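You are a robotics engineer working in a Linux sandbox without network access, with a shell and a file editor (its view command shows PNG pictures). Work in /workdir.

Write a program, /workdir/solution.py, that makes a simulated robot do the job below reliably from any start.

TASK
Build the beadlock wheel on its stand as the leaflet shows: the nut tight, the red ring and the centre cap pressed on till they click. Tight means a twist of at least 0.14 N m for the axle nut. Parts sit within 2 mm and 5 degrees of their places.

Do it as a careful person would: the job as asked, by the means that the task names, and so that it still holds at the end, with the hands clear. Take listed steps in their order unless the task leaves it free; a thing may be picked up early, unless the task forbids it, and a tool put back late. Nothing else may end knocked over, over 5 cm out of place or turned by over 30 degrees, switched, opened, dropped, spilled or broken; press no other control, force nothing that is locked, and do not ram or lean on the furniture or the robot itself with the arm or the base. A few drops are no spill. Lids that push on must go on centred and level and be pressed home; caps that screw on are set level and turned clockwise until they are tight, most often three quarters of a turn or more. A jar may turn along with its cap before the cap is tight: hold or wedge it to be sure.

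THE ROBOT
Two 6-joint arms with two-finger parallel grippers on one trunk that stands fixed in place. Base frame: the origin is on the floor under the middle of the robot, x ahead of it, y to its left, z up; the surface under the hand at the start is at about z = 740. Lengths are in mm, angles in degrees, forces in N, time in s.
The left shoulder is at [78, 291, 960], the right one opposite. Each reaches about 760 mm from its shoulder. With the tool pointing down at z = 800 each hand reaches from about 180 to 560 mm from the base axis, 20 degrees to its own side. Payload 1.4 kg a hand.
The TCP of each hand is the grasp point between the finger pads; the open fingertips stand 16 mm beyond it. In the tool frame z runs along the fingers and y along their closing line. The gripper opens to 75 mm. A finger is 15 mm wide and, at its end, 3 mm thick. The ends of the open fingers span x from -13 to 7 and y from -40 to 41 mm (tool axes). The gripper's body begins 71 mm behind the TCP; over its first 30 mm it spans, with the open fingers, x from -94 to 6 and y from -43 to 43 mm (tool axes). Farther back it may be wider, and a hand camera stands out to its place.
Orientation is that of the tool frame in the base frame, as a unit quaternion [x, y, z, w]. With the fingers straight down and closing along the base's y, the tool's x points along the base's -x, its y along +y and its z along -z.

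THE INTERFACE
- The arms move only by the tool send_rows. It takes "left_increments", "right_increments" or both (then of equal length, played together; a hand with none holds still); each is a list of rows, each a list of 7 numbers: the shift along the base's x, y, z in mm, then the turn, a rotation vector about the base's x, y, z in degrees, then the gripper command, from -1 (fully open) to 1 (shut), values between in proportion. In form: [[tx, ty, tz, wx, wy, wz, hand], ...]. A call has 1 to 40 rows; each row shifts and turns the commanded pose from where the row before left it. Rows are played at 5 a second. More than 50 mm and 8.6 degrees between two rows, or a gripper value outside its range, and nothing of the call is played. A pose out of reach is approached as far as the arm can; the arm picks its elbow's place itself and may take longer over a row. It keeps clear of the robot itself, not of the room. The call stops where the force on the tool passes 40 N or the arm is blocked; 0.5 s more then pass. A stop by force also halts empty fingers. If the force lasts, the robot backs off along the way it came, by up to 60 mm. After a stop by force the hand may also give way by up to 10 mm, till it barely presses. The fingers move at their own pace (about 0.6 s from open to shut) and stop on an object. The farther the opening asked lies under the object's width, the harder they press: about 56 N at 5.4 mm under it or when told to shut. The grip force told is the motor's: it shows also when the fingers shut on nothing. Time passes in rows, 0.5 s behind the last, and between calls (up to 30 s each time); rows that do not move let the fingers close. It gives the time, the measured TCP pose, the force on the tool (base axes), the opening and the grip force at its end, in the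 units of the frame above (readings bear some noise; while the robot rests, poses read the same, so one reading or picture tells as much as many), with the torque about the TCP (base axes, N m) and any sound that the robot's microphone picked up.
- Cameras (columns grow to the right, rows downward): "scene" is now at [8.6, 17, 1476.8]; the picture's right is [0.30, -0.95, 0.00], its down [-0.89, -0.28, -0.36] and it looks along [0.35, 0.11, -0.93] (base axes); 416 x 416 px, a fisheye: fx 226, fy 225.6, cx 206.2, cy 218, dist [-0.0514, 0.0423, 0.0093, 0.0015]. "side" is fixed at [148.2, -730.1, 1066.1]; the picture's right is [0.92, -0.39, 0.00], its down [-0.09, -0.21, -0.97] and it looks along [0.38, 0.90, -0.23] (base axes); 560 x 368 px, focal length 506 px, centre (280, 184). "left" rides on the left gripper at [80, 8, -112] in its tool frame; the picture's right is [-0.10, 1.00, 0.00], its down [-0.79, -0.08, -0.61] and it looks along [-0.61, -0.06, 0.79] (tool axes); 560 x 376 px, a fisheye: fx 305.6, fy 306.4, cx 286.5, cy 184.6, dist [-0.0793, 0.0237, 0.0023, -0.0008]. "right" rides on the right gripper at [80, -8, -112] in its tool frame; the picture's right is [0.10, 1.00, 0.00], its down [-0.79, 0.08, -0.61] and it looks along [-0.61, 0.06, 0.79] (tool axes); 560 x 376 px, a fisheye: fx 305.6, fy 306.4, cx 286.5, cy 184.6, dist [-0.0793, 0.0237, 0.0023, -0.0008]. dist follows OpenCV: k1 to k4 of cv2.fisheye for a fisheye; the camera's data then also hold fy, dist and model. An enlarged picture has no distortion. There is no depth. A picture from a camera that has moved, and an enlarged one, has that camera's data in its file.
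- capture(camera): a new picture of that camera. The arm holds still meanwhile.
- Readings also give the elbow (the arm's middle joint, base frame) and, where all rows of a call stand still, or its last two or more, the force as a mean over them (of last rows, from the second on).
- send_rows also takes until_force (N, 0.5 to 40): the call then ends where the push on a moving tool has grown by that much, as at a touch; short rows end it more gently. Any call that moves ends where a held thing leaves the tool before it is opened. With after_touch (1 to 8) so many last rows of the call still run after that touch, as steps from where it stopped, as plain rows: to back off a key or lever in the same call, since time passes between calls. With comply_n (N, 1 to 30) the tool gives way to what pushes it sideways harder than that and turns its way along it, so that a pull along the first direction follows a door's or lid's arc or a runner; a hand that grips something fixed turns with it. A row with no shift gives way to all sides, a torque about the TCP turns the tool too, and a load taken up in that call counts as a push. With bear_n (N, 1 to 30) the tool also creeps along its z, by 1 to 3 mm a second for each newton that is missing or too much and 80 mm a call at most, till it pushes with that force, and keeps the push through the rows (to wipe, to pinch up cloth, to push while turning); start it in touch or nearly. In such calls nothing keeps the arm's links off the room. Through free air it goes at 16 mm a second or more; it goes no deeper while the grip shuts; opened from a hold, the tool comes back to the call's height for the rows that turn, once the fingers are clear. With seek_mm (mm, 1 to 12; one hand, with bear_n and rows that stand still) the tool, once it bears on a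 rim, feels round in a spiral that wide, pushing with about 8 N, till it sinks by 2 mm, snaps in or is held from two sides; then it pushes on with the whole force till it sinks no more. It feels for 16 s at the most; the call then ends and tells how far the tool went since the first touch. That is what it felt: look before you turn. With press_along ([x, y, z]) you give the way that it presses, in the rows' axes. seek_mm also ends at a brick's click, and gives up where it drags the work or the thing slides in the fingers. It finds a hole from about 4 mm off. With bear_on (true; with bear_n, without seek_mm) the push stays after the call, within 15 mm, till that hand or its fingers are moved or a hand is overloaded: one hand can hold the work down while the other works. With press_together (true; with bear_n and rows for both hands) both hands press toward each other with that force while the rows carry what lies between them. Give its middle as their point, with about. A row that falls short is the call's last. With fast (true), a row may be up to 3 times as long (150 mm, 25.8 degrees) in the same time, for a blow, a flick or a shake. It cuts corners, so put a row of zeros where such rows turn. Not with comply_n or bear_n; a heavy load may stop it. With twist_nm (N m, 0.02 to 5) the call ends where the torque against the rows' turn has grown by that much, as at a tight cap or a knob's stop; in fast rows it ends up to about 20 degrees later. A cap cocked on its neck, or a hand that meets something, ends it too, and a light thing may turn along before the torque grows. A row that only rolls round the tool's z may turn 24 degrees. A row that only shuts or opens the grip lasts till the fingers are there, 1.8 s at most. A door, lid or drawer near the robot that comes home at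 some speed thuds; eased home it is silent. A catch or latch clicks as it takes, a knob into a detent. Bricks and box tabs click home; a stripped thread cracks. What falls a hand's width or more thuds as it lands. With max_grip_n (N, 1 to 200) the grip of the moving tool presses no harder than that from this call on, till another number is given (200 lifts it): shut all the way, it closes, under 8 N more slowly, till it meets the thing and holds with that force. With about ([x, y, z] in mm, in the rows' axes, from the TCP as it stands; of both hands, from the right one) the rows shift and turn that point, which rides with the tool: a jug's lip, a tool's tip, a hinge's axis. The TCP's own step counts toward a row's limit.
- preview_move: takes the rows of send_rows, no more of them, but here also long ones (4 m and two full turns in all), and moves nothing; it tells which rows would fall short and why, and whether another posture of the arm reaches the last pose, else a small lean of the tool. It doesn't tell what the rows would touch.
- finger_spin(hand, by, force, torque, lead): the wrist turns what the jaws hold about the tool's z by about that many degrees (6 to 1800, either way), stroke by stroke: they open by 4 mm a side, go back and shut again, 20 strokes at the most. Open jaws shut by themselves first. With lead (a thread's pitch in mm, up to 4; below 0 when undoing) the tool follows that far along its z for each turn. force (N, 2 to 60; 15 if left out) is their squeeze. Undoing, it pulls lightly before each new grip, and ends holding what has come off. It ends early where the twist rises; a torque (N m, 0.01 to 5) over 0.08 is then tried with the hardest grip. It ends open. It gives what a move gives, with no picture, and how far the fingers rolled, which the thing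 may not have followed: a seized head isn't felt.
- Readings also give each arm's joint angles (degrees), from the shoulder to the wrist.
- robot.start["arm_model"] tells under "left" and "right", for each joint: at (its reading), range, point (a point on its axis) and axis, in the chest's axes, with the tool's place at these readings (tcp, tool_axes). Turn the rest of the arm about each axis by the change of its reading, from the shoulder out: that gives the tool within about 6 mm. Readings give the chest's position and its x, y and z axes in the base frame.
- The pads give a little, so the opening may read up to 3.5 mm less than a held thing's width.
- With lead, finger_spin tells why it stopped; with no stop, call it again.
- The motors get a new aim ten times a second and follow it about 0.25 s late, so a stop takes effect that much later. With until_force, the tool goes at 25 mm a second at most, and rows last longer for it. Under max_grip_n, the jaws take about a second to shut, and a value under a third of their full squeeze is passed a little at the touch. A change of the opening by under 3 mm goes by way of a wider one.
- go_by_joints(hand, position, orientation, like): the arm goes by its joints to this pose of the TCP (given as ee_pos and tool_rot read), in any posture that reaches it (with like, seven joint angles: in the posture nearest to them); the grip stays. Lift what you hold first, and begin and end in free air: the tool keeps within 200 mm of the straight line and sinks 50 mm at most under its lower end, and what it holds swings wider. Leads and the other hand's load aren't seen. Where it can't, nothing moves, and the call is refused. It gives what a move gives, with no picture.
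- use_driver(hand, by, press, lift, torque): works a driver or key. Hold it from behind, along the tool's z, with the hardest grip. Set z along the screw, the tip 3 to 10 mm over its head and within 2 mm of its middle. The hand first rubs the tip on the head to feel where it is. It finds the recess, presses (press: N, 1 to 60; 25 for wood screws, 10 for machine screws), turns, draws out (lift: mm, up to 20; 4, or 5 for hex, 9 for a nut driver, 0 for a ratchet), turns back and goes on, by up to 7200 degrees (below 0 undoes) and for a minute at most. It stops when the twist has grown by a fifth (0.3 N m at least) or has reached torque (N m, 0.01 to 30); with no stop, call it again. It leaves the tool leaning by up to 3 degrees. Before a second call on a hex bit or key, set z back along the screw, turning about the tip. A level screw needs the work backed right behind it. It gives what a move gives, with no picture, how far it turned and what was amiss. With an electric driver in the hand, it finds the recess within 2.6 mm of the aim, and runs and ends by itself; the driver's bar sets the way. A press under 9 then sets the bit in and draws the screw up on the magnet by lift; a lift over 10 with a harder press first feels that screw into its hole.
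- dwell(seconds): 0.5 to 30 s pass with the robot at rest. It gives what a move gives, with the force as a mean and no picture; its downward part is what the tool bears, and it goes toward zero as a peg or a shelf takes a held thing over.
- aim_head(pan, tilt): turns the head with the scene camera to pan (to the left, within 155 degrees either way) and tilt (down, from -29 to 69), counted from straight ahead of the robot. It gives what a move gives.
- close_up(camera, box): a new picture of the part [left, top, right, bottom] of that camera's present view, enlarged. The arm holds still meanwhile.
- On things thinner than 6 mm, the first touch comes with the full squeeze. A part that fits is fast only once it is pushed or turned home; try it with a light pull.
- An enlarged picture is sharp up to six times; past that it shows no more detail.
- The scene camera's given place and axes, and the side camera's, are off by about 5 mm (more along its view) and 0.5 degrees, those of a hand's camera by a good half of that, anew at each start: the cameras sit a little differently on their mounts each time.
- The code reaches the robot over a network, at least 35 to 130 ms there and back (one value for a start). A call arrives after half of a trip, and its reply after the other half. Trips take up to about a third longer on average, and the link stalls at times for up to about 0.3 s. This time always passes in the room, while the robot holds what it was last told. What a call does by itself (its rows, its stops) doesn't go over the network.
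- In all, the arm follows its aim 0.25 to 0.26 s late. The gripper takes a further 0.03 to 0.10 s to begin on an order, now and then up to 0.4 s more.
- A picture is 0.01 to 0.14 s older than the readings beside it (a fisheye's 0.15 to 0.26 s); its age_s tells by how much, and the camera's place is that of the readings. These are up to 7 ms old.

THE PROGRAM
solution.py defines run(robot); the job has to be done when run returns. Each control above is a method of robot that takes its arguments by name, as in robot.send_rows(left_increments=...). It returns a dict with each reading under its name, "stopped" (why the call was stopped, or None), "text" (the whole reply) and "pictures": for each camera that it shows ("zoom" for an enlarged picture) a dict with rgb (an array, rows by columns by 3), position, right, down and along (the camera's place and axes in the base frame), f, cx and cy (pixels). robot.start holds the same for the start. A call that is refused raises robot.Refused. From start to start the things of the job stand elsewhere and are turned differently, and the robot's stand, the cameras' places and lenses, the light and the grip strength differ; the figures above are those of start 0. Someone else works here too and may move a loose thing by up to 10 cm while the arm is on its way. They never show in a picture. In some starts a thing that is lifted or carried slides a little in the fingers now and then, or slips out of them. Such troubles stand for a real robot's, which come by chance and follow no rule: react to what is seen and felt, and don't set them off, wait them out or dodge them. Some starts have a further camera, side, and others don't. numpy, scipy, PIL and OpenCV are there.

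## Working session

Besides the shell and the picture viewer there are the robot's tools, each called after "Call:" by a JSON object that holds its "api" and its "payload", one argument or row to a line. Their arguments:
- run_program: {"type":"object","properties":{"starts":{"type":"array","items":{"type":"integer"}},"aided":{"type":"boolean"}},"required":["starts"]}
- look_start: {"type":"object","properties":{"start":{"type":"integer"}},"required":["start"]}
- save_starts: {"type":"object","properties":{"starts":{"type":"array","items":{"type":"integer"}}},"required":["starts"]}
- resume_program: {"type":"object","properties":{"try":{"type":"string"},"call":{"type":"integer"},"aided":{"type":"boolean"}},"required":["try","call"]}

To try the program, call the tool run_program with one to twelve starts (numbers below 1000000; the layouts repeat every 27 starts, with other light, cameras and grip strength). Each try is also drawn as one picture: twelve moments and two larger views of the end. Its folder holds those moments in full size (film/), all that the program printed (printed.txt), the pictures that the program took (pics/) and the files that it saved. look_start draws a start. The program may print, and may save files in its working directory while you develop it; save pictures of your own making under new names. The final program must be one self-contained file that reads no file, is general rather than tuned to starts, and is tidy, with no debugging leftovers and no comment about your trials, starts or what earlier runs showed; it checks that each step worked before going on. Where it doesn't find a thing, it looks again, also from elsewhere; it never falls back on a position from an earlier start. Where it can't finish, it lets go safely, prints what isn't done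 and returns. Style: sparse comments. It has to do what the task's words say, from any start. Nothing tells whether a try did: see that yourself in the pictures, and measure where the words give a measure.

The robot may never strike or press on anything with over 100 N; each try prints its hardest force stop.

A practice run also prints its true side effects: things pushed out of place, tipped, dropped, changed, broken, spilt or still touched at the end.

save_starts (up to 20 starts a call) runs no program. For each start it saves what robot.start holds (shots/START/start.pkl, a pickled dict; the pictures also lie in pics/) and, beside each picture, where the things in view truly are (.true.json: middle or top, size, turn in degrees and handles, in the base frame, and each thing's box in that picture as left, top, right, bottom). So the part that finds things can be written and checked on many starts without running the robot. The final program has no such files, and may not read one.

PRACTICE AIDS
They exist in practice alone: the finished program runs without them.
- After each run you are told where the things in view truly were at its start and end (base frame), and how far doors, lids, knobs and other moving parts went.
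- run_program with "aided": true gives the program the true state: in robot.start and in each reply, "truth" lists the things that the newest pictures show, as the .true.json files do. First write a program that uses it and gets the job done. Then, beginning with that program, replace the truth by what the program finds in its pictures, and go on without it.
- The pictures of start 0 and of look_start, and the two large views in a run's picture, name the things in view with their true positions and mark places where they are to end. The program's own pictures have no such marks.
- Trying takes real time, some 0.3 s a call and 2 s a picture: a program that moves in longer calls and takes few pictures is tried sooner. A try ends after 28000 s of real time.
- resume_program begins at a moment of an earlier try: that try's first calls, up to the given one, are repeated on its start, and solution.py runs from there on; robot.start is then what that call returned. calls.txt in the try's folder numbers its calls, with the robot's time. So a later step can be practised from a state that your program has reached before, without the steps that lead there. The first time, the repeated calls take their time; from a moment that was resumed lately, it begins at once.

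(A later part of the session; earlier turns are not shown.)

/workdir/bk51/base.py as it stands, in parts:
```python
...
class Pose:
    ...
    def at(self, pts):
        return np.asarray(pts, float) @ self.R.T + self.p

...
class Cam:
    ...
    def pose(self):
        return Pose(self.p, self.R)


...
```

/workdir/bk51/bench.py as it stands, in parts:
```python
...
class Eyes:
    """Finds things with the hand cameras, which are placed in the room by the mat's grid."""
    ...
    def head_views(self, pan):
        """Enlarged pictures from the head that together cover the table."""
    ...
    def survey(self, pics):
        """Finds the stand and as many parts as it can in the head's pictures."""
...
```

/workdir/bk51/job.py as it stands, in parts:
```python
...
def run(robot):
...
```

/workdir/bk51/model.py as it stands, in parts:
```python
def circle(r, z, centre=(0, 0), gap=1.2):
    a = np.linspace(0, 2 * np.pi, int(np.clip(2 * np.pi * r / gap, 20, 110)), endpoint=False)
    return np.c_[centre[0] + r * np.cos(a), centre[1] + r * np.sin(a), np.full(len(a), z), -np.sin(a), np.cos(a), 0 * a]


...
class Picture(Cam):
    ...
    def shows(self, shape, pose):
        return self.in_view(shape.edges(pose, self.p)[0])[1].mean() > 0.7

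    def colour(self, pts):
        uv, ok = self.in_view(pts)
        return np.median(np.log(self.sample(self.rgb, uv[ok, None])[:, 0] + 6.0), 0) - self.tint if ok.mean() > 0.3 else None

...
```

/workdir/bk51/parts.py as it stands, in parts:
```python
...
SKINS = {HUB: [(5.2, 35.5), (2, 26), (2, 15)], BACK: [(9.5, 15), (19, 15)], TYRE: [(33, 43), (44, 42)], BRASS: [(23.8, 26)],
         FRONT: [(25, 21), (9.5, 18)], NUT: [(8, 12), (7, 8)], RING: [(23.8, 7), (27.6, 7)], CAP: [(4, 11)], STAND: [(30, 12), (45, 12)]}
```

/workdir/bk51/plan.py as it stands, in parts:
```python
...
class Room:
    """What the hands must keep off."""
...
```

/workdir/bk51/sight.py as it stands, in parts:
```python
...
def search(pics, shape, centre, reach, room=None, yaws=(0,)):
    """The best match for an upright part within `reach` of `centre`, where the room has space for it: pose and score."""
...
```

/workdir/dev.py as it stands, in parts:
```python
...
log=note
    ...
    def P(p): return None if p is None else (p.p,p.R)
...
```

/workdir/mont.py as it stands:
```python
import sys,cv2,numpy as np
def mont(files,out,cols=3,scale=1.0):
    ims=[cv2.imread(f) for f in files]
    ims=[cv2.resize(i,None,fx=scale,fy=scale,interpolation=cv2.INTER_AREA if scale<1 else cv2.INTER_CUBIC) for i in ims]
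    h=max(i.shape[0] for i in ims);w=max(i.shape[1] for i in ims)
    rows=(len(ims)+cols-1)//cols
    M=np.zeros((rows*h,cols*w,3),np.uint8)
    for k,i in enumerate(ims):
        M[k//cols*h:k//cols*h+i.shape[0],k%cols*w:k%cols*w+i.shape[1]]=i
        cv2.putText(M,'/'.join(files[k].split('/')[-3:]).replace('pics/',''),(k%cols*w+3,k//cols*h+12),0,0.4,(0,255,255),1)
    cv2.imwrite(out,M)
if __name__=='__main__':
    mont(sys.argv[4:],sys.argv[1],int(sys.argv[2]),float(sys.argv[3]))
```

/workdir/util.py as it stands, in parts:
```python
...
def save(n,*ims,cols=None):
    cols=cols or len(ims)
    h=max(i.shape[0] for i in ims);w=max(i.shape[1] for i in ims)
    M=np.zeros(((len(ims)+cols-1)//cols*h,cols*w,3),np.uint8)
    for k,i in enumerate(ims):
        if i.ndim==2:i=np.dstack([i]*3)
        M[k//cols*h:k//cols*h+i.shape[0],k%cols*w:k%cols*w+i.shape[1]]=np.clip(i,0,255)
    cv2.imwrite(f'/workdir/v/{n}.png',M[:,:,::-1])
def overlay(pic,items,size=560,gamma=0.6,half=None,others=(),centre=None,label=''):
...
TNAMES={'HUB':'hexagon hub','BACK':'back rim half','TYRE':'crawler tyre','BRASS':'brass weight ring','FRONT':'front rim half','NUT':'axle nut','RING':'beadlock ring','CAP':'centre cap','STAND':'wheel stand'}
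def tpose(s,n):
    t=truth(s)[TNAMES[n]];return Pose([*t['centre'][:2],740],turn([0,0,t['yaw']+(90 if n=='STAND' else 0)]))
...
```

```bash
cd /workdir && cat sight.py; ls runs/052_start235/pics | head -40; ls *.py
```

```text
def has_colour(pic, shape, pose):
    own = pic.colour(pose.at(np.vstack([circle(r, z, gap=6)[:, :3] for r, z in SKINS[shape]])) - pose.R[:, 2] * (pose.tilt > 5))
    ground = pic.colour(pose.p + circle(90 if shape is STAND else max(shape.radius + 12, 32), 0, gap=6)[:, :3])
    if own is None or ground is None:
        return False
    red, blue, bright = own[0] - own[1], own[2] - own[1], own.mean() - ground.mean()
    plain = abs(red) < 0.25 and abs(blue) < 0.25
    return {STAND: blue - red > 0.1 and bright < -0.1, NUT: red < -0.35 and blue > 0.3, RING: red > 0.7,
            BRASS: blue < -0.45 and 0 < red < 0.55, HUB: plain and bright > -0.7, FRONT: plain and bright > -0.6
            }.get(shape, plain and bright < -0.3)


def grid_heading(pics):
    """The way that the mat's lines run, up to quarter turns."""
    places, along = [], []
    for pic in pics:
        _, normals, uv = ridge_points(pic)
        places.append(pic.on_plane(uv, TABLE))
        along.append(np.cross(normals @ pic.R.T, UP))
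    places, along = np.vstack(places), np.vstack(along)
    along /= np.linalg.norm(along, axis=1, keepdims=True)

    def order(heading):
        return np.prod([abs(np.exp(2j * np.pi / PITCH * places[np.abs(along @ e) < 0.25] @ e).sum())
                        for e in turn([0, 0, heading]).T[:2]])

    return max(np.arange(-50, 40, 0.25), key=order)


def search(pics, shape, centre, reach, room=None, yaws=(0,)):
    """The best match for an upright part within `reach` of `centre`, where the room has space for it: pose and score."""
    peaks = []
    for pic, yaw in itertools.product(pics, yaws):
        stride = 0.13 * np.linalg.norm(centre - pic.p)
        steps = np.arange(-np.round(reach / stride), np.round(reach / stride) + 1) * stride
        for dx, dy in itertools.product(steps, steps):
            pose = Pose([centre[0] + dx, centre[1] + dy, TABLE], turn([0, 0, yaw]))
            middle = pose.at([0, 0, min(shape.height / 2, 15)])
            depth = (middle - pic.p) @ pic.R[:, 2]
            if np.hypot(dx, dy) > reach + stride / 2 or depth < 60 or not pic.within(pic.pixels(middle), 12):
                continue
            _, uv, normal = pic.visible(shape, pose, marks=shape in (STAND, HUB))
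            if len(uv) < 40:
                continue
            for shift, merit in pic.slides(uv, normal, 0.8 * stride * pic.f[0] / depth, 3):
                trial = pose.shifted(pic.on_plane(pic.pixels(middle) + shift, middle[2]) - middle)
                if np.linalg.norm((trial.p - centre)[:2]) < reach and (room is None or room.may_hold(shape, trial.p)):
                    peaks.append((merit, pic, trial))
    peaks = [(merit * (1 + has_colour(pic, shape, trial)), pic, trial)
             for merit, pic, trial in sorted(peaks, key=lambda peak: -peak[0])[:80] if pic.shows(shape, trial)]
    best, tried = (None, 0.0), []
    for _, pic, trial in sorted(peaks, key=lambda peak: -peak[0]):
        if len(tried) < (8 if shape is HUB else 5) and not any(pic is a and np.linalg.norm(b.to(trial)) < 6 for a, b in tried):
            tried.append((pic, trial))
            pose, score = find_upright(pic, shape, trial, 6, count=2)
            if room is None or room.may_hold(shape, pose.p):
                best = max(best, (pose, score * (1 + has_colour(pic, shape, pose)) / 2), key=lambda fit: fit[1])
    return best


def attitudes(shape, middles, tilts=range(0, 181, 18)):
    """Poses of a part about some middles, leaning every way by each of some tilts."""
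    turns = [turn([0, 0, toward]) @ turn([0, tilt, 0]) @ turn([0, 0, 30]) for tilt in tilts
             for toward in np.linspace(0, 360, 1 + int(21 * np.sin(np.radians(tilt))), endpoint=False)]
    return [Pose(middle - R[:, 2] * shape.height / 2, R) for middle in middles for R in turns]


def wrong_face(pic, shape, pose):
    """Whether a pose must be turned over, for parts with like outlines at both ends. The ring's top has studs; the cap is hollow below."""
    facing = unit(pose.local(pic.p))[2]
    if shape not in (RING, CAP) or abs(facing) < 0.45:
        return shape is BRASS and pose.tilt > 90

    def colours(r):
        uv, ok = pic.in_view(pose.at(circle(r, shape.height * (facing > 0))[:, :3]))
        return np.log(pic.sample(pic.rgb, uv[:, None])[ok | (ok.sum() < 5), 0] + 6.0)

    if shape is RING:
        return (np.abs(np.diff(colours(25.7) @ [1, -1, 0])).mean() > 0.17) != (facing > 0)
    return (np.median(colours(3.5)) > np.median(colours(6.9)) - 0.28) != (facing > 0)


def at_rest(pic, shape, pose, room):
    """Levels a pose that is nearly level, and slides it along the line of sight to the table unless it is up on the stand."""
    middle = shape.middle(pose)
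    pose = pose.turned(180 * pose.R[:, 0] * wrong_face(pic, shape, pose), middle)
    off = (pose.tilt + 90) % 180 - 90
    pose = pose.turned(turn([0, 0, pose.toward]) @ [0, -off * (abs(off) < 5), 0], middle)
    over, ray = shape.levels(pose)[0] - TABLE, middle - pic.p
    return pose if over > 7 and room.by_stand(middle, 80) else pose.shifted(-ray * over / ray[2])


def could_lie(pic, shape, pose, room):
    """Whether a pose is in a free place, borne by something, mostly in sight and of the part's colour."""
    middle, lowest = shape.middle(pose), shape.levels(pose)[0] - TABLE
    if room.by_stand(middle, 85):
        borne = lowest > -10 and min(lowest - 3, room.distance(np.array([[*middle[:2], TABLE + lowest]]))[0]) < 7
    else:
        borne = abs(lowest) < 20 and room.may_hold(shape, middle)
    return (borne and pic.shows(shape, pose) and has_colour(pic, shape, pose)
            and len(pic.visible(shape, pose, room.besides(shape))[0]) > 0.65 * len(pic.visible(shape, pose)[0]))


def find_tumbled(pic, shape, guesses, reach, room):
    """The best match for a part that may lie askew, within `reach` of one of some poses: pose and score."""
    peaks, tried, best, others = [], [], (None, 0.0), room.besides(shape)
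    for pose in guesses:
        middle = shape.middle(pose)
        if pic.in_view(middle[None])[1][0]:
            px = pic.f[0] / ((middle - pic.p) @ pic.R[:, 2])
            _, uv, normal = pic.visible(shape, pose, marks=shape is HUB)
            if len(uv) > 40:
                peaks += [(merit, pose.shifted(pic.R @ np.r_[shift / px, 0])) for shift, merit in pic.slides(uv, normal, reach * px, 2)]
    for _, pose in sorted(peaks, key=lambda peak: -peak[0])[:1000]:
        alike = sum(np.linalg.norm(shape.middle(pose) - middle) < shape.radius for middle in tried)
        if len(tried) < 20 and alike < 8 and could_lie(pic, shape, pose, room):
            tried.append(shape.middle(pose))
            pose = refine(pic, shape, pose, [9, 9, 9, 12, 12, 12], others, shape is HUB, widths=COARSE_TO_FINE)[0]
            if shape.sixfold:
                pose = best_yaw(pic, shape, pose, others)
            pose, score = refine(pic, shape, pose, [9, 9, 9, 6, 6, 6], others, widths=COARSE_TO_FINE)
            if score > best[1] and could_lie(pic, shape, pose, room):
                best = pose, score
    return best


def fallen_guesses(pic, shape, point, room):
    """The likeliest poses of a fallen part round a point, on the table and on the stand."""
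    grid = [point + [x, y, 0] for x, y in itertools.product(range(-120, 121, 40), repeat=2) if np.hypot(x, y) < 130]
    lying = attitudes(shape, grid, (0, {HUB: 97, FRONT: 68}.get(shape, 90), 180))
    fits = [find_tumbled(pic, shape, [pose.shifted(UP * (TABLE - shape.levels(pose)[0])) for pose in lying], 28, room)]
    if room.by_stand(point, 110):
        perches = room.stand.at(list(itertools.product((-30, 30), (-30, 30), (25, 50, 75))))
        fits.append(find_tumbled(pic, shape, attitudes(shape, perches), 45, room))
    note("fallen", point, [(pose and shape.middle(pose), pose and round(pose.tilt), round(score, 2)) for pose, score in fits])
    return [pose for pose, score in sorted(fits, key=lambda fit: -fit[1]) if score > 0.35]
000_left.json
000_left.png
000_right.json
000_right.png
000_scene.json
000_scene.png
000_side.json
000_side.png
002_scene.json
002_scene.png
003_zoom.json
003_zoom.png
004_zoom.json
004_zoom.png
005_zoom.json
005_zoom.png
006_zoom.json
006_zoom.png
007_zoom.json
007_zoom.png
008_zoom.json
008_zoom.png
009_zoom.json
009_zoom.png
010_zoom.json
010_zoom.png
015_scene.json
015_scene.png
016_zoom.json
016_zoom.png
017_zoom.json
017_zoom.png
018_zoom.json
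018_zoom.png
019_zoom.json
019_zoom.png
020_zoom.json
020_zoom.png
021_zoom.json
021_zoom.png
arm.py
base.py
bench.py
d_t1.py
d_t2.py
d_t3.py
d_topple.py
dev.py
dev0.py
devdata.py
e1.py
e10.py
e11.py
e12.py
e13.py
e14.py
e15.py
e16.py
e17.py
e18.py
e19.py
e2.py
e3.py
e4.py
e5.py
e6.py
e7.py
e8.py
e9.py
ed.py
ehelp.py
grid.py
job.py
lay.py
lay2.py
mock.py
model.py
mont.py
parts.py
plan.py
resume.py
sight.py
solution.py
t1.py
t10.py
t11.py
t12.py
t13.py
t14.py
t15.py
t16.py
t17.py
t18.py
t19.py
t2.py
t20.py
t21.py
t22.py
t23.py
t24.py
t25.py
t26.py
t27.py
t28.py
t3.py
t30.py
t31.py
t32.py
t33.py
t34.py
t35.py
t36.py
t37.py
t38.py
t39.py
t4.py
t40.py
t41.py
t42.py
t43.py
t44.py
t45.py
t46.py
t47.py
t48.py
t49.py
t5.py
t50.py
t6.py
t7.py
t8.py
t9.py
t_right.py
t_stand.py
t_stand2.py
t_tum0.py
t_tum1.py
t_tum2.py
t_tum3.py
t_tum4.py
t_tum5.py
t_tum6.py
t_tum7.py
t_tum8.py
t_v.py
util.py
```

```bash
cd /workdir && cat util.py; grep -l survey *.py; cd runs/052_start235/pics; python3 ../../../mont.py /workdir/v/a.png 4 0.7 016_zoom.png 017_zoom.png 018_zoom.png 019_zoom.png 020_zoom.png 021_zoom.png 022_zoom.png 023_zoom.png
```

```text
import json,glob,pickle,sys,time,os
for _f in ('base.py','grid.py','model.py','parts.py','sight.py','arm.py','plan.py','bench.py'): exec(open('/workdir/'+_f).read())
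np.set_printoptions(suppress=True,precision=2,linewidth=170)
def note(*a): print(*[round(float(x),2) if isinstance(x,(float,np.floating)) else x for x in a])
def show(*a,**k): pass
def loadp(path):
    path=path.replace('.png','')
    d=json.load(open(path+'.json'));d['rgb']=cv2.imread(path+'.png')[:,:,::-1].copy()
    return Picture(d)
def save(n,*ims,cols=None):
    cols=cols or len(ims)
    h=max(i.shape[0] for i in ims);w=max(i.shape[1] for i in ims)
    M=np.zeros(((len(ims)+cols-1)//cols*h,cols*w,3),np.uint8)
    for k,i in enumerate(ims):
        if i.ndim==2:i=np.dstack([i]*3)
        M[k//cols*h:k//cols*h+i.shape[0],k%cols*w:k%cols*w+i.shape[1]]=np.clip(i,0,255)
    cv2.imwrite(f'/workdir/v/{n}.png',M[:,:,::-1])
def overlay(pic,items,size=560,gamma=0.6,half=None,others=(),centre=None,label=''):
    uv=np.vstack([pic.visible(s,p,others)[1] for s,p in items])
    c=(uv.max(0)+uv.min(0))/2 if centre is None else centre;h=half or (uv.max(0)-uv.min(0)).max()/2+12
    k=size/(2*h);M=np.array([[k,0,size/2-k*c[0]],[0,k,size/2-k*c[1]]])
    im=cv2.warpAffine(pic.rgb,M,(size,size),flags=cv2.INTER_CUBIC)
    im=(255*(im/255.)**gamma).astype(np.uint8)
    for q in uv@M[:,:2].T+M[:,2]: cv2.circle(im,(int(q[0]*16),int(q[1]*16)),10,(0,255,0),-1,cv2.LINE_AA,4)
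    cv2.putText(im,label,(3,12),0,.42,(255,0,255),1)
    return im
PARTS={v:k for k,v in NAMES.items()}
from lay2 import truth
TNAMES={'HUB':'hexagon hub','BACK':'back rim half','TYRE':'crawler tyre','BRASS':'brass weight ring','FRONT':'front rim half','NUT':'axle nut','RING':'beadlock ring','CAP':'centre cap','STAND':'wheel stand'}
def tpose(s,n):
    t=truth(s)[TNAMES[n]];return Pose([*t['centre'][:2],740],turn([0,0,t['yaw']+(90 if n=='STAND' else 0)]))
def dumps(run):
    out=[];f=open(f'/workdir/runs/{run}/dump.pkl','rb')
    try:
        while 1: out.append(pickle.load(f))
    except EOFError: pass
    Z=[(p,json.load(open(p))) for p in sorted(glob.glob(f'/workdir/runs/{run}/pics/*_zoom.json'),key=lambda p:int(os.path.basename(p).split('_')[0]))];k=0
    for d in out:
        while abs(Z[k][1]['f']-d['f'])>.01 or abs(Z[k][1]['cx']-d['c'][0])>.01: k+=1
        d['file']=Z[k][0][:-5];k+=1
    return out
class FakeArm: pass
def scene(d):
    pic=loadp(d['file']);pic.mount=Pose(*d['mount']);pic.mark_fingers(pic.mount,d['gap']);pic=pic.placed(Pose(*d['pose']))
    room=Room();room.stand=Pose(*d['stand']);room.places={PARTS[n]:Pose(*p) for n,p in d['places'].items()};room.built=[(PARTS[n],Pose(*p)) for n,p in d['built']]
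    eyes=Eyes(None,room);eyes.mat=Pose(*d['mat']);a=FakeArm();a.tool=pic.pose@pic.mount.inv();a.holding=[(PARTS[n],Pose(*p)) for n,p in d['holding']];a.gap=d['gap']
    return pic,room,eyes,a
Arm.force=property(lambda a:np.array(a.reply[a.side+'_contact_force']))
bench.py
job.py
mock.py
solution.py
t15.py
t42.py
t45.py
t_right.py
```

View /workdir/v/a.png

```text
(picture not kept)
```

```bash
cd /workdir && cat model.py
```

```text
def circle(r, z, centre=(0, 0), gap=1.2):
    a = np.linspace(0, 2 * np.pi, int(np.clip(2 * np.pi * r / gap, 20, 110)), endpoint=False)
    return np.c_[centre[0] + r * np.cos(a), centre[1] + r * np.sin(a), np.full(len(a), z), -np.sin(a), np.cos(a), 0 * a]


def segment(a, b, gap=1.0):
    a, b = np.array(a, float), np.array(b, float)
    n = max(2, int(np.linalg.norm(b - a) / gap))
    t = (np.arange(n) + 0.5) / n
    return np.c_[a + np.outer(t, b - a), np.tile(unit(b - a), (n, 1))]


def hex_corners(flats, z):
    a = np.radians(np.arange(6) * 60)
    return np.c_[flats / np.sqrt(3) * np.cos(a), flats / np.sqrt(3) * np.sin(a), np.full(6, z)]


def hexagon(flats, z, gap=0.6):
    c = hex_corners(flats, z)
    return np.vstack([segment(c[i - 1], c[i], gap) for i in range(6)])


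def web(z):
    """The hexagon of a rim half and the six holes round it."""
    holes = [circle(3.5, z, (14 * np.cos(a), 14 * np.sin(a))) for a in np.radians(np.arange(30, 360, 60))]
    return np.vstack([hexagon(14.4, z), *holes])


class Shape:
    """A turned part: its section (r, z), the circles and walls that show as edges, and edges that turn with it."""

    def __init__(self, section, rings, walls=(), marks=None, sixfold=False, hex_above=None):
        self.section = np.array(section, float)
        self.radius, self.height = self.section.max(0)
        self.rings, self.walls, self.sixfold, self.hex_above = rings, walls, sixfold, hex_above
        self.marks = np.zeros((0, 6)) if marks is None else marks
        self.solid = np.zeros((int(self.height * 5) + 8, int(self.radius * 5) + 8), np.uint8)
        cv2.fillPoly(self.solid, [np.round((self.section + [0, 0.6]) * 5 * 16).astype(np.int32)], 1, shift=4)
        self.solid = cv2.erode(self.solid, np.ones((3, 3), np.uint8)).astype(bool)

    def middle(self, pose):
        return pose.at([0, 0, self.height / 2])

    def levels(self, pose):
        """The heights of the part's lowest and highest points."""
        across, along = (self.section * [np.sin(np.radians(pose.tilt)), pose.R[2, 2]]).T
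        return pose.p[2] + (along - across).min(), pose.p[2] + (along + across).max()

    def inside(self, pts):
        r, z = np.hypot(pts[..., 0], pts[..., 1]), pts[..., 2]
        if self.hex_above is not None:
            x, y = np.abs(pts[..., 0]), np.abs(pts[..., 1])
            r = np.where((z > self.hex_above) & (r > 5), np.maximum(y, 0.866 * x + 0.5 * y), r)
        i = np.clip(z * 5 + 3.5, 0, self.solid.shape[0] - 1).astype(int)
        return self.solid[i, np.minimum(r * 5 + 0.5, self.solid.shape[1] - 1).astype(int)]

    def hides(self, pose, pts, eye):
        a, e = pose.local(pts), pose.local(eye)
        d = e - a
        d /= np.linalg.norm(d, axis=1, keepdims=True)
        mid = np.array([0, 0, self.height / 2]) - a
        along = (mid * d).sum(1)
        span = self.radius ** 2 + self.height ** 2 / 4 - (mid * mid).sum(1) + along ** 2
        near = np.nonzero(span > 0)[0]
        half = np.sqrt(span[near])
        lo, hi = np.maximum(along[near] - half, 0.4), np.maximum(along[near] + half, 0.4)
        t = lo[:, None] + (hi - lo)[:, None] * np.linspace(0, 1, 70) ** 1.5
        out = np.zeros(len(a), bool)
        out[near] = self.inside(a[near, None] + t[..., None] * d[near, None]).any(1)
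        return out

    def edges(self, pose, eye, marks=True):
        out = [circle(r, z) for r, z in self.rings]
        e = pose.local(eye)
        for (r0, z0), (r1, z1) in self.walls:
            reach = r0 + (r1 - r0) / (z1 - z0) * (e[2] - z0)
            if abs(reach) < np.hypot(e[0], e[1]):
                for side in (-1, 1):
                    a = np.arctan2(e[1], e[0]) + side * np.arccos(reach / np.hypot(e[0], e[1]))
                    out.append(segment([r0 * np.cos(a), r0 * np.sin(a), z0], [r1 * np.cos(a), r1 * np.sin(a), z1], 0.8))
        out = np.vstack(out + [self.marks] * marks)
        return pose.at(out[:, :3]), out[:, 3:] @ pose.R.T


class Group:
    """Parts that stand on one another, seen as one body; only the first one's marks are used."""

    def __init__(self, members):
        self.members, self.height, self.sixfold, self.marks = members, 100, False, members[0][0].marks

    def middle(self, pose):
        return pose.at([0, 0, self.height / 2])

    def edges(self, pose, eye, marks=True):
        found = [shape.edges(pose @ at, eye, i == 0) for i, (shape, at) in enumerate(self.members)]
        return tuple(np.vstack(column) for column in zip(*found))

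    def hides(self, pose, pts, eye):
        return np.any([shape.hides(pose @ at, pts, eye) for shape, at in self.members], axis=0)


class Picture(Cam):
    """A picture with its colour gradients and the logarithm of its camera's colour cast."""

    MARGIN = 141

    def __init__(self, pic, tint=np.zeros(3)):
        super().__init__(pic)
        g = cv2.GaussianBlur(np.log(self.rgb.astype(np.float32) + 12), (0, 0), 0.9)
        self.gx, self.gy = cv2.Sobel(g, -1, 1, 0, scale=1 / 8), cv2.Sobel(g, -1, 0, 1, scale=1 / 8)
        self.hand, self.tint = None, tint

    def sample(self, image, uv):
        uv = uv.astype(np.float32)
        return cv2.remap(image, uv[..., 0], uv[..., 1], cv2.INTER_LINEAR, borderMode=cv2.BORDER_REPLICATE)

    def mark_fingers(self, mount, gap):
        mask, cam = np.zeros(self.rgb.shape[:2], np.uint8), self.placed(mount)
        for side in (-1, 1):
            corners = [[(x, side * (gap / 2 + y), z) for x in xs for y in (0, t)] for z, *xs, t in FINGER]
            for a, b in zip(corners, corners[1:]):
                cv2.fillConvexPoly(mask, cv2.convexHull(cam.pixels(a + b).round().astype(np.int32)), 1)
        self.hand = mount.inv(), gap, cv2.dilate(mask, np.ones((7, 7), np.uint8))

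    def behind_fingers(self, pts, uv):
        if self.hand is None or not len(pts):
            return np.zeros(len(pts), bool)
        tool, gap, mask = self.hand
        aside = np.abs((self.pose @ tool).local(pts)[:, 1])
        return (mask[uv[:, 1].astype(int), uv[:, 0].astype(int)] > 0) & ((aside > gap / 2 - 0.6) | (gap < 12))

    def within(self, uv, margin=3):
        return ((uv > margin) & (uv < np.array(self.rgb.shape[1::-1]) - 1 - margin)).all(-1)

    def in_view(self, pts):
        uv = self.pixels(pts)
        ok = self.within(uv) & ((pts - self.p) @ self.R[:, 2] > 5)
        ok[ok] = ~self.behind_fingers(pts[ok], uv[ok])
        return uv, ok

    def shows(self, shape, pose):
        return self.in_view(shape.edges(pose, self.p)[0])[1].mean() > 0.7

    def colour(self, pts):
        uv, ok = self.in_view(pts)
        return np.median(np.log(self.sample(self.rgb, uv[ok, None])[:, 0] + 6.0), 0) - self.tint if ok.mean() > 0.3 else None

    def balance(self, pts, hue):
        """Finds the colour cast by points of a known hue, and gives it."""
        seen = self.colour(pts)
        if seen is not None:
            self.tint = self.tint + seen - hue - (seen - hue).mean()
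        return self.tint

    def visible(self, shape, pose, others=(), marks=True):
        pts, dirs = shape.edges(pose, self.p, marks)
        uv, ok = self.in_view(pts)
        for body, where in [(shape, pose), *others]:
            ok[ok] = ~body.hides(where, pts[ok], self.p)
        t = self.pixels(pts[ok] + 0.05 * dirs[ok]) - uv[ok]
        t /= np.linalg.norm(t, axis=1, keepdims=True) + 1e-12
        return pts[ok], uv[ok], np.c_[-t[:, 1], t[:, 0]]

    def crossings(self, uv, normal, span):
        """The four best edges met along each normal: their offsets in pixels and their clearness."""
        s = np.arange(-span, span + 0.1, 0.5)
        at = uv[:, None] + s[:, None] * normal[:, None]
        gx, gy = self.sample(self.gx, at), self.sample(self.gy, at)
        nx, ny = normal[:, 0, None, None], normal[:, 1, None, None]
        m = np.linalg.norm(gx * nx + gy * ny, axis=2)
        aside = np.linalg.norm(gy * nx - gx * ny, axis=2)
        a, b, c = m[:, :-2], m[:, 1:-1], m[:, 2:]
        clear = np.maximum(b - 2 * aside[:, 1:-1], 0) * ((b > a) & (b >= c))
        clear = clear ** 2 / (clear ** 2 + 0.03 ** 2) * (0.7 + 0.3 * np.tanh(b / 0.15))
        offset = s[1:-1] + 0.25 * (a - c) / np.minimum(a - 2 * b + c, -1e-6) * (clear > 0)
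        top = np.argsort(-clear * (1 - 0.5 * np.abs(s[1:-1]) / span), axis=1)[:, :4]
        return np.take_along_axis(offset, top, 1), np.take_along_axis(clear, top, 1)

    def edge_maps(self):
        """Twelve maps at half size, one for each way that an edge may run."""
        if not hasattr(self, "maps"):
            xx, yy, xy = ((a * b).sum(2) for a, b in ((self.gx, self.gx), (self.gy, self.gy), (self.gx, self.gy)))
            xx, yy, xy = (cv2.GaussianBlur(v, (0, 0), 0.8) for v in (xx, yy, xy))
            power = np.hypot(xx - yy, 2 * xy)
            ang = 0.5 * np.arctan2(2 * xy, xx - yy)
            clear = power / (power + 0.03 ** 2) * (0.7 + 0.3 * np.tanh(np.sqrt(power) / 0.15))
            self.maps = []
            for k in range(12):
                m = (clear * np.exp(6 * (np.cos(2 * (ang - k * np.pi / 12)) - 1))).astype(np.float32)
                m = cv2.resize(cv2.GaussianBlur(m, (0, 0), 1.0), None, fx=0.5, fy=0.5, interpolation=cv2.INTER_AREA)
                self.maps.append(np.pad(m - 0.7 * cv2.blur(m, (21, 21)), self.MARGIN))
        return self.maps

    def slides(self, uv, normal, reach, count=3):
        """The shifts in pixels, at most `reach`, that lay an outline best on the picture's edges, with their merits."""
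        n, maps = min(int(reach / 2) + 1, self.MARGIN), self.edge_maps()
        total = np.zeros((2 * n + 1, 2 * n + 1), np.float32)
        ways = np.round(np.arctan2(normal[:, 1], normal[:, 0]) / np.pi * 12).astype(int) % 12
        for (u, v), k in zip(np.round((uv - 0.5) / 2).astype(int) + self.MARGIN - n, ways):
            total += maps[k][v:v + 2 * n + 1, u:u + 2 * n + 1]
        g = np.arange(-n, n + 1)
        total[np.hypot(*np.meshgrid(g, g)) > n] = -1e9
        v, u = np.nonzero((total == cv2.dilate(total, np.ones((5, 5), np.uint8))) & (total > -1e8))
        order = np.argsort(-total[v, u])[:count]
        return [(2.0 * np.array([u[i] - n, v[i] - n]), total[v[i], u[i]] / len(uv)) for i in order]


COARSE_TO_FINE = ((5, 4, 3), (3, 2.2, 1.6), (1.4, 1.0, 0.8, 0.8))


def refine(pic, shape, pose, doubt, others=(), marks=True, prior=None, frame=np.eye(3), widths=COARSE_TO_FINE[1:]):
    """Fits a pose to the edges; `doubt` is the freedom in mm and degrees about `frame`. Gives the pose and a score."""
    prior = prior or pose
    middle = [0, 0, shape.height / 2]
    scale = np.maximum(np.array(doubt, float), 1e-4)
    axes = np.kron(np.eye(2), frame) * scale
    score = 0.0
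    for stage in widths:
        pts, uv, normal = pic.visible(shape, pose, others, marks)
        if len(pts) < 20:
            return pose, 0.0
        offset, clear = pic.crossings(uv, normal, 3 * stage[0])
        centre = pose.at(middle)
        move = np.stack([((pic.pixels(pts + 0.05 * e) - uv) * normal).sum(1) / 0.05 for e in np.eye(3)], 1)
        J = np.c_[move, np.radians(np.cross(pts - centre, move))] @ axes
        away = np.linalg.solve(axes, np.r_[centre - prior.at(middle), turn_of(pose.R @ prior.R.T)])
        x = np.zeros(6)
        for width in np.repeat(stage, 3):
            res = offset - (J @ x)[:, None]
            like = clear * np.exp(-0.5 * (res / width) ** 2)
            w = like / (like.sum(1, keepdims=True) + 0.25) / (width ** 2 * 6)
            x += np.linalg.solve((J.T * w.sum(1)) @ J + np.eye(6), J.T @ (w * res).sum(1) - away - x)
        step = axes @ x
        pose = pose.turned(step[3:], centre).shifted(step[:3])
        score = (clear * np.exp(-0.5 * (offset - (J @ x)[:, None]) ** 2)).max(1).mean()
    return pose, float(score)


def best_yaw(pic, shape, pose, others=(), angles=np.arange(0, 60, 3)):
    """Turns a part about its axis till its hexagon and holes lie on edges."""
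    only = copy.copy(shape)
    only.rings, only.walls = [], []
    best = (-1, pose)
    for a in angles:
        trial = pose @ Pose([0, 0, 0], turn([0, 0, a]))
        _, uv, normal = pic.visible(only, trial, others)
        if len(uv) > 10:
            offset, clear = pic.crossings(uv, normal, 5)
            best = max(best, ((clear * np.exp(-0.5 * (offset / 1.5) ** 2)).max(1).mean(), trial), key=lambda b: b[0])
    return best[1]


def find_upright(pic, shape, pose, reach, others=(), count=3):
    """Looks for an upright part within `reach` mm of a pose, at that pose's height."""
    best = (pose, 0.0)
    for _ in range(2):
        middle = shape.middle(pose)
        px = pic.f[0] / np.linalg.norm(middle - pic.p)
        _, uv, normal = pic.visible(shape, pose, others, marks=not shape.sixfold)
        if len(uv) < 20:
            return best
        for shift, _ in pic.slides(uv, normal, reach * px, count):
            trial = pose.shifted(pic.on_plane(pic.pixels(middle) + shift, middle[2]) - middle)
            if shape.sixfold:
                trial = best_yaw(pic, shape, refine(pic, shape, trial, [5, 5, 0, 0, 0, 0], others, marks=False)[0], others)
            trial, score = refine(pic, shape, trial, [5, 5, 0, 0, 0, 10 * (len(shape.marks) > 0)], others)
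            best = max(best, (trial, score), key=lambda b: b[1])
        if np.linalg.norm(best[0].p - pose.p) < 4:
            break
        pose, reach, count = best[0], 5, 2
    return best


def fit_near(pic, shape, poses, prior, doubt, others=(), reach=0.0, frame=np.eye(3)):
    """The best fit from several first guesses, each slid across the view by up to `reach` mm."""
    starts = []
    for pose in poses:
        _, uv, normal = pic.visible(shape, pose, others)
        px = pic.f[0] / np.linalg.norm(shape.middle(pose) - pic.p)
        if len(uv) > 20:
            starts += [(merit, pose.shifted(pic.R @ np.r_[shift / px, 0])) for shift, merit in pic.slides(uv, normal, reach * px, 2)]
    starts = [poses[0]] + [pose for _, pose in sorted(starts, key=lambda start: -start[0])[:1 + (len(poses) > 1) * 3]]
    fits = [refine(pic, shape, pose, doubt, others, prior=prior, frame=frame, widths=COARSE_TO_FINE) for pose in starts]
    return max(fits, key=lambda fit: fit[1])
```

```bash
cd /workdir && cat t45.py; cat > t_col.py <<'E'
import glob,re,collections
R=collections.defaultdict(list)
for f in glob.glob('runs/0[45]*/log.txt'):
    if not re.match(r'runs/0(45|46|47|52)',f): continue
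    cur='begin'
    for l in open(f):
        if l.startswith('====='): cur=' '.join(l.split()[1:2])
        if l.startswith('   locate'):
            w=l.split();R[cur,w[-1]].append((float(w[-2]),f[5:17]))
for k,v in sorted(R.items()): print(k,len(v),sorted(v)[:7])
E
python3 t_col.py
```

```text
from util import *
class R:
    def __init__(s,run):
        s.z=sorted(glob.glob(f'runs/{run}/pics/*_zoom.png'));s.s=sorted(glob.glob(f'runs/{run}/pics/*_scene.png'))[1]
    def aim_head(s,**k): pass
    def ld(s,f):
        d=json.load(open(f[:-4]+'.json'));d['rgb']=cv2.imread(f)[:,:,::-1].copy();return d
    def capture(s,**k): return {'pictures':{'scene':s.ld(s.s)}}
    def close_up(s,**k): return {'pictures':{'zoom':s.ld(s.z.pop(0))}}
for run in sys.argv[1:]:
    print(run);e=Eyes(R(run),Room());e.survey(e.head_views(10));print(e.tints['scene'])
('back', 'False') 6 [(0.04, '045_start208'), (0.04, '046_start214'), (0.04, '047_start227'), (0.04, '052_start236'), (0.06, '046_start213'), (0.06, '047_start221')]
('back', 'True') 139 [(0.31, '046_start215'), (0.4, '052_start234'), (0.44, '047_start221'), (0.45, '052_start234'), (0.49, '052_start234'), (0.52, '046_start215'), (0.52, '052_start233')]
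('begin', 'False') 4 [(0.0, '052_start236'), (0.19, '052_start235'), (0.32, '052_start235'), (0.32, '052_start235')]
('begin', 'True') 21 [(0.48, '052_start235'), (0.48, '052_start235'), (0.56, '046_start206'), (0.56, '046_start216'), (0.58, '052_start235'), (0.59, '052_start143'), (0.59, '052_start236')]
('brass', 'False') 1 [(0.17, '052_start233')]
('brass', 'True') 156 [(0.42, '047_start223'), (0.43, '046_start218'), (0.47, '045_start205'), (0.48, '045_start205'), (0.48, '047_start219'), (0.49, '046_start206'), (0.49, '047_start222')]
('cap', 'False') 11 [(0.5, '045_start209'), (0.55, '052_start236'), (0.57, '046_start179'), (0.58, '045_start211'), (0.59, '045_start211'), (0.59, '047_start224'), (0.6, '052_start229')]
('cap', 'True') 106 [(0.38, '052_start237'), (0.41, '045_start210'), (0.45, '045_start207'), (0.46, '046_start215'), (0.48, '047_start222'), (0.5, '045_start203'), (0.51, '047_start221')]
('front', 'True') 184 [(0.05, '046_start206'), (0.16, '047_start220'), (0.18, '047_start220'), (0.18, '047_start220'), (0.18, '047_start220'), (0.18, '047_start220'), (0.19, '047_start220')]
('hub', 'False') 3 [(0.08, '046_start213'), (0.5, '047_start224'), (0.55, '046_start143')]
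('hub', 'True') 136 [(0.0, '052_start234'), (0.03, '047_start228'), (0.05, '047_start221'), (0.06, '046_start143'), (0.06, '047_start230'), (0.24, '047_start221'), (0.26, '047_start221')]
('nut', 'False') 2 [(0.45, '046_start206'), (0.53, '052_start238')]
('nut', 'True') 120 [(0.38, '047_start224'), (0.38, '047_start224'), (0.38, '047_start224'), (0.39, '046_start214'), (0.39, '047_start224'), (0.39, '052_start143'), (0.41, '046_start214')]
('red', 'True') 125 [(0.46, '046_start218'), (0.49, '046_start204'), (0.49, '046_start204'), (0.54, '046_start206'), (0.55, '046_start213'), (0.56, '052_start143'), (0.57, '046_start217')]
('tyre', 'False') 2 [(0.11, '047_start229'), (0.29, '047_start229')]
('tyre', 'True') 223 [(0.19, '047_start229'), (0.21, '047_start229'), (0.22, '047_start229'), (0.23, '047_start229'), (0.23, '047_start229'), (0.23, '047_start229'), (0.23, '047_start229')]
```

```bash
cd /workdir && cat > t_sv.py <<'E'
from util import *
import util
from multiprocessing import Pool
cv2.setNumThreads(1)
class R:
    def __init__(s,run):
        s.z=sorted(glob.glob(f'runs/{run}/pics/*_zoom.png'));s.s=sorted(glob.glob(f'runs/{run}/pics/*_scene.png'))[1:]
    def aim_head(s,**k): pass
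    def ld(s,f):
        d=json.load(open(f[:-4]+'.json'));d['rgb']=cv2.imread(f)[:,:,::-1].copy();return d
    def capture(s,**k): return {'pictures':{'scene':s.ld(s.s.pop(0))}}
    def close_up(s,**k): return {'pictures':{'zoom':s.ld(s.z.pop(0))}}
def feats(pic,shape,pose):
    own = pic.colour(pose.at(np.vstack([circle(r, z, gap=6)[:, :3] for r, z in SKINS[shape]])))
    ground = pic.colour(pose.p + circle(max(shape.radius + 12, 32), 0, gap=6)[:, :3])
    return None if own is None or ground is None else round(float(own.mean()-ground.mean()),2)
def one(run):
    util.note=lambda *a:0
    e=Eyes(R(run),Room());pics=e.head_views(10)+e.head_views(10);t=time.process_time();e.survey(pics);s=int(run.split('start')[1])%27;out=[]
    for n in TNAMES:
        if n=='STAND': continue
        sh=globals()[n];p=e.room.places.get(sh)
        if p is None: out.append(n+' none')
        elif np.linalg.norm(p.p-tpose(s,n).p)>30: out.append(n+' WRONG')
    b={n:[feats(p,globals()[n],e.room.places[globals()[n]]) for p in pics[8:] if p.shows(globals()[n],e.room.places[globals()[n]])] for n in('TYRE','BACK') if globals()[n] in e.room.places}
    return run,out,b,round(time.process_time()-t)
if __name__=='__main__':
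    runs=sorted({r.split('start')[1]:r[5:] for g in sys.argv[1:] for r in glob.glob('runs/'+g)}.values())
    with Pool(2) as P:
        for r in P.imap(one,runs): print(*r,flush=True)
E
OMP_NUM_THREADS=1 timeout 560 python3 t_sv.py '052*' '047*' '046*' '045*'
```

```text
multiprocessing.pool.RemoteTraceback: 
"""
Traceback (most recent call last):
  File "/workdir/t_sv.py", line 19, in one
    e=Eyes(R(run),Room());pics=e.head_views(10)+e.head_views(10);t=time.process_time();e.survey(pics);s=int(run.split('start')[1])%27;out=[]
                                                ~~~~~~~~~~~~^^^^
  File "<string>", line 22, in head_views
  File "/workdir/t_sv.py", line 11, in capture
    def capture(s,**k): return {'pictures':{'scene':s.ld(s.s.pop(0))}}
                                                         ~~~~~~~^^^
IndexError: pop from empty list
"""

The above exception was the direct cause of the following exception:

Traceback (most recent call last):
  File "/workdir/t_sv.py", line 30, in <module>
    for r in P.imap(one,runs): print(*r,flush=True)
             ~~~~~~^^^^^^^^^^
IndexError: pop from empty list
```

```bash
cd /workdir && sed -i "s/pics=e.head_views(10)+e.head_views(10);/pics=e.head_views(10);pics=pics+(e.head_views(10) if e.robot.s else []);/; s/pics\[8:\]/pics[-8:]/" t_sv.py && OMP_NUM_THREADS=1 timeout 560 python3 t_sv.py '052*' '047*' '046*' '045*'
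```

```text
045_start200 [] {'TYRE': [-1.1], 'BACK': [-1.65, -1.65]} 6
045_start201 [] {'TYRE': [-1.13, -1.11], 'BACK': [-1.75, -1.75]} 6
045_start202 [] {'TYRE': [-1.08], 'BACK': [-1.65, -1.65]} 6
045_start203 [] {'TYRE': [-1.15, -1.13], 'BACK': [-1.35]} 6
045_start204 ['RING none'] {'TYRE': [-1.09, -1.03], 'BACK': [-1.42, -1.41, -1.39]} 6
045_start205 [] {'TYRE': [-1.14, -1.13], 'BACK': [-1.75, -1.7]} 6
045_start206 ['HUB WRONG', 'TYRE none'] {'BACK': [-1.52]} 6
045_start207 [] {'TYRE': [-1.1, -1.13], 'BACK': [-1.74, -1.76]} 6
045_start208 [] {'TYRE': [-1.07, -1.08], 'BACK': [-1.11]} 6
045_start209 ['BRASS none'] {'TYRE': [-1.08, -1.03], 'BACK': [-1.63, -1.58, -1.65, -1.57]} 6
045_start210 [] {'TYRE': [-1.08, -1.11], 'BACK': [-1.77, -1.76]} 6
045_start211 [] {'TYRE': [-1.03], 'BACK': [-1.74, -1.73]} 6
046_start143 ['BRASS none'] {'TYRE': [-1.11], 'BACK': [-1.77, -1.76]} 9
046_start179 ['TYRE none'] {'BACK': [-1.76]} 8
046_start212 [] {'TYRE': [-1.12, -1.12], 'BACK': [-1.77]} 10
046_start213 ['HUB WRONG'] {'TYRE': [-0.93, -1.1, -1.1], 'BACK': [-1.29]} 10
046_start214 [] {'TYRE': [-1.1, -1.08], 'BACK': [-1.61, -1.63]} 9
046_start215 [] {'TYRE': [-0.99], 'BACK': [-1.51]} 10
046_start216 ['BRASS none'] {'TYRE': [-1.1, -1.12], 'BACK': [-1.74, -1.73]} 10
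046_start217 [] {'TYRE': [-1.07, -1.02], 'BACK': [-1.66, -1.66]} 9
046_start218 [] {'TYRE': [-1.12, -1.07, -1.08], 'BACK': [-1.58, -1.59]} 9
047_start219 [] {'TYRE': [-1.11, -0.92], 'BACK': [-1.29]} 9
047_start220 [] {'TYRE': [-1.08], 'BACK': [-1.8]} 9
047_start221 ['HUB WRONG'] {'TYRE': [-1.15, -1.14], 'BACK': [-1.8, -1.79]} 9
047_start222 [] {'TYRE': [-1.11, -1.1], 'BACK': [-1.7, -1.7]} 9
047_start223 [] {'TYRE': [-1.09, -1.1], 'BACK': [-1.04, -1.02]} 9
047_start224 ['BRASS none'] {'TYRE': [-1.08], 'BACK': [-1.71, -1.71]} 9
047_start225 [] {'TYRE': [-1.04, -1.06], 'BACK': [-1.45, -1.45, -1.46]} 10
047_start226 [] {'TYRE': [-1.09, -1.06, -1.06], 'BACK': [-1.49, -1.39]} 9
047_start227 [] {'TYRE': [-1.06], 'BACK': [-1.6, -1.61]} 9
047_start228 ['HUB WRONG', 'FRONT none'] {'TYRE': [-1.07, -1.07], 'BACK': [-1.62]} 9
047_start229 [] {'TYRE': [-1.06], 'BACK': [-1.68, -1.69]} 9
047_start230 [] {'TYRE': [-1.1, -1.08], 'BACK': [-1.23]} 9
052_start231 [] {'TYRE': [-1.07, -1.04], 'BACK': [-1.33, -1.33, -1.34]} 9
052_start232 [] {'TYRE': [-1.13, -1.15], 'BACK': [-1.75, -1.75]} 10
052_start233 [] {'TYRE': [-0.11, -0.09], 'BACK': [-1.45]} 8
052_start234 ['HUB WRONG'] {'TYRE': [-1.05, -1.05], 'BACK': [-1.6, -1.59]} 9
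052_start235 ['BACK WRONG', 'TYRE WRONG', 'BRASS none'] {'TYRE': [-0.01], 'BACK': [-0.24]} 10
052_start236 ['BRASS none'] {'TYRE': [-1.09, -1.04], 'BACK': [-1.61, -1.62, -1.62, -1.62]} 9
052_start237 ['BRASS none'] {'TYRE': [-1.17, -1.14], 'BACK': [-1.67, -1.64]} 9
052_start238 [] {'TYRE': [-1.01], 'BACK': [-1.68, -1.7]} 9
052_start239 [] {'TYRE': [-1.1, -1.09], 'BACK': [-1.75]} 10
```

```bash
cd /workdir && cat > t_sv2.py <<'E'
from t_sv import *
ims=[]
for run,n in (('052_start235','TYRE'),('052_start234','HUB'),('047_start228','HUB'),('047_start221','HUB'),('046_start213','HUB'),('052_start237','BRASS'),('052_start236','BRASS'),('046_start216','BRASS')):
    util.note=lambda *a:0
    e=Eyes(R(run),Room());pics=e.head_views(10)+e.head_views(10);e.survey(pics);sh=globals()[n];s=int(run.split('start')[1])%27
    off=e.room.stand.p-tpose(s,'STAND').p
    at=e.room.places[sh].p if sh in e.room.places else tpose(s,n).p+off
    fits=[(search([p],sh,at,20),i) for i,p in enumerate(pics)]
    (pose,sc),i=max(fits,key=lambda f:f[0][1])
    tr=[(round(search([p],sh,tpose(s,n).p+off,20)[1],2),i) for i,p in enumerate(pics)]
    print(run,n,pose.p,sc,i,[t for t in tr if t[0]>0],tpose(s,n).p)
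    if n=='BRASS': print(pics[i].colour(pose.at(circle(23.8,26,gap=6)[:,:3]))@np.array([[1,-1,0],[0,-1,1]]).T,pics[i].tint)
    ims.append(overlay(pics[i],[(sh,pose)],280,half=110,label=run+n))
save('a',*ims,cols=4)
E
python3 t_sv2.py
```

```text
052_start235 TYRE [325.29 -58.82 740.  ] 0.5599630659433653 1 [(np.float64(0.53), 5), (np.float64(0.52), 6), (np.float64(0.55), 13), (np.float64(0.55), 14)] [656. 103. 740.]
052_start234 HUB [716.03 309.17 740.  ] 0.3374031413961346 7 [(np.float64(0.34), 5), (np.float64(0.34), 6), (np.float64(0.33), 13), (np.float64(0.34), 14)] [578. 157. 740.]
047_start228 HUB [592.02 -77.62 740.  ] 0.3491678110994912 5 [(np.float64(0.32), 2), (np.float64(0.33), 6), (np.float64(0.3), 10), (np.float64(0.3), 14)] [503. 151. 740.]
047_start221 HUB [590.22 -54.75 740.  ] 0.4267768395342189 5 [(np.float64(0.26), 6), (np.float64(0.25), 7), (np.float64(0.43), 14), (np.float64(0.39), 15)] [503. 232. 740.]
046_start213 HUB [584.2  -86.96 740.  ] 0.4322879453450929 4 [(np.float64(0.34), 6), (np.float64(0.37), 14)] [585. 170. 740.]
052_start237 BRASS [358.56  66.55 740.  ] 0.3366613072576715 2 [(np.float64(0.33), 1), (np.float64(0.34), 2), (np.float64(0.32), 9), (np.float64(0.34), 10)] [357.  66. 740.]
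[ 0.11 -0.13] [-0.08 -0.01  0.09]
052_start236 BRASS [353.07  87.3  740.  ] 0.35734510468074093 10 [(np.float64(0.35), 1), (np.float64(0.35), 2), (np.float64(0.35), 9), (np.float64(0.36), 10)] [340.  82. 740.]
[ 0.12 -0.08] [ 0.  0. -0.]
046_start216 BRASS [409.09  78.51 740.  ] 0.30712346660545675 2 [(np.float64(0.3), 1), (np.float64(0.31), 2), (np.float64(0.29), 5), (np.float64(0.3), 6), (np.float64(0.3), 9), (np.float64(0.3), 10), (np.float64(0.3), 13), (np.float64(0.29), 14)] [410.  81. 740.]
[0.08 0.01] [ 0.09 -0.   -0.09]
```

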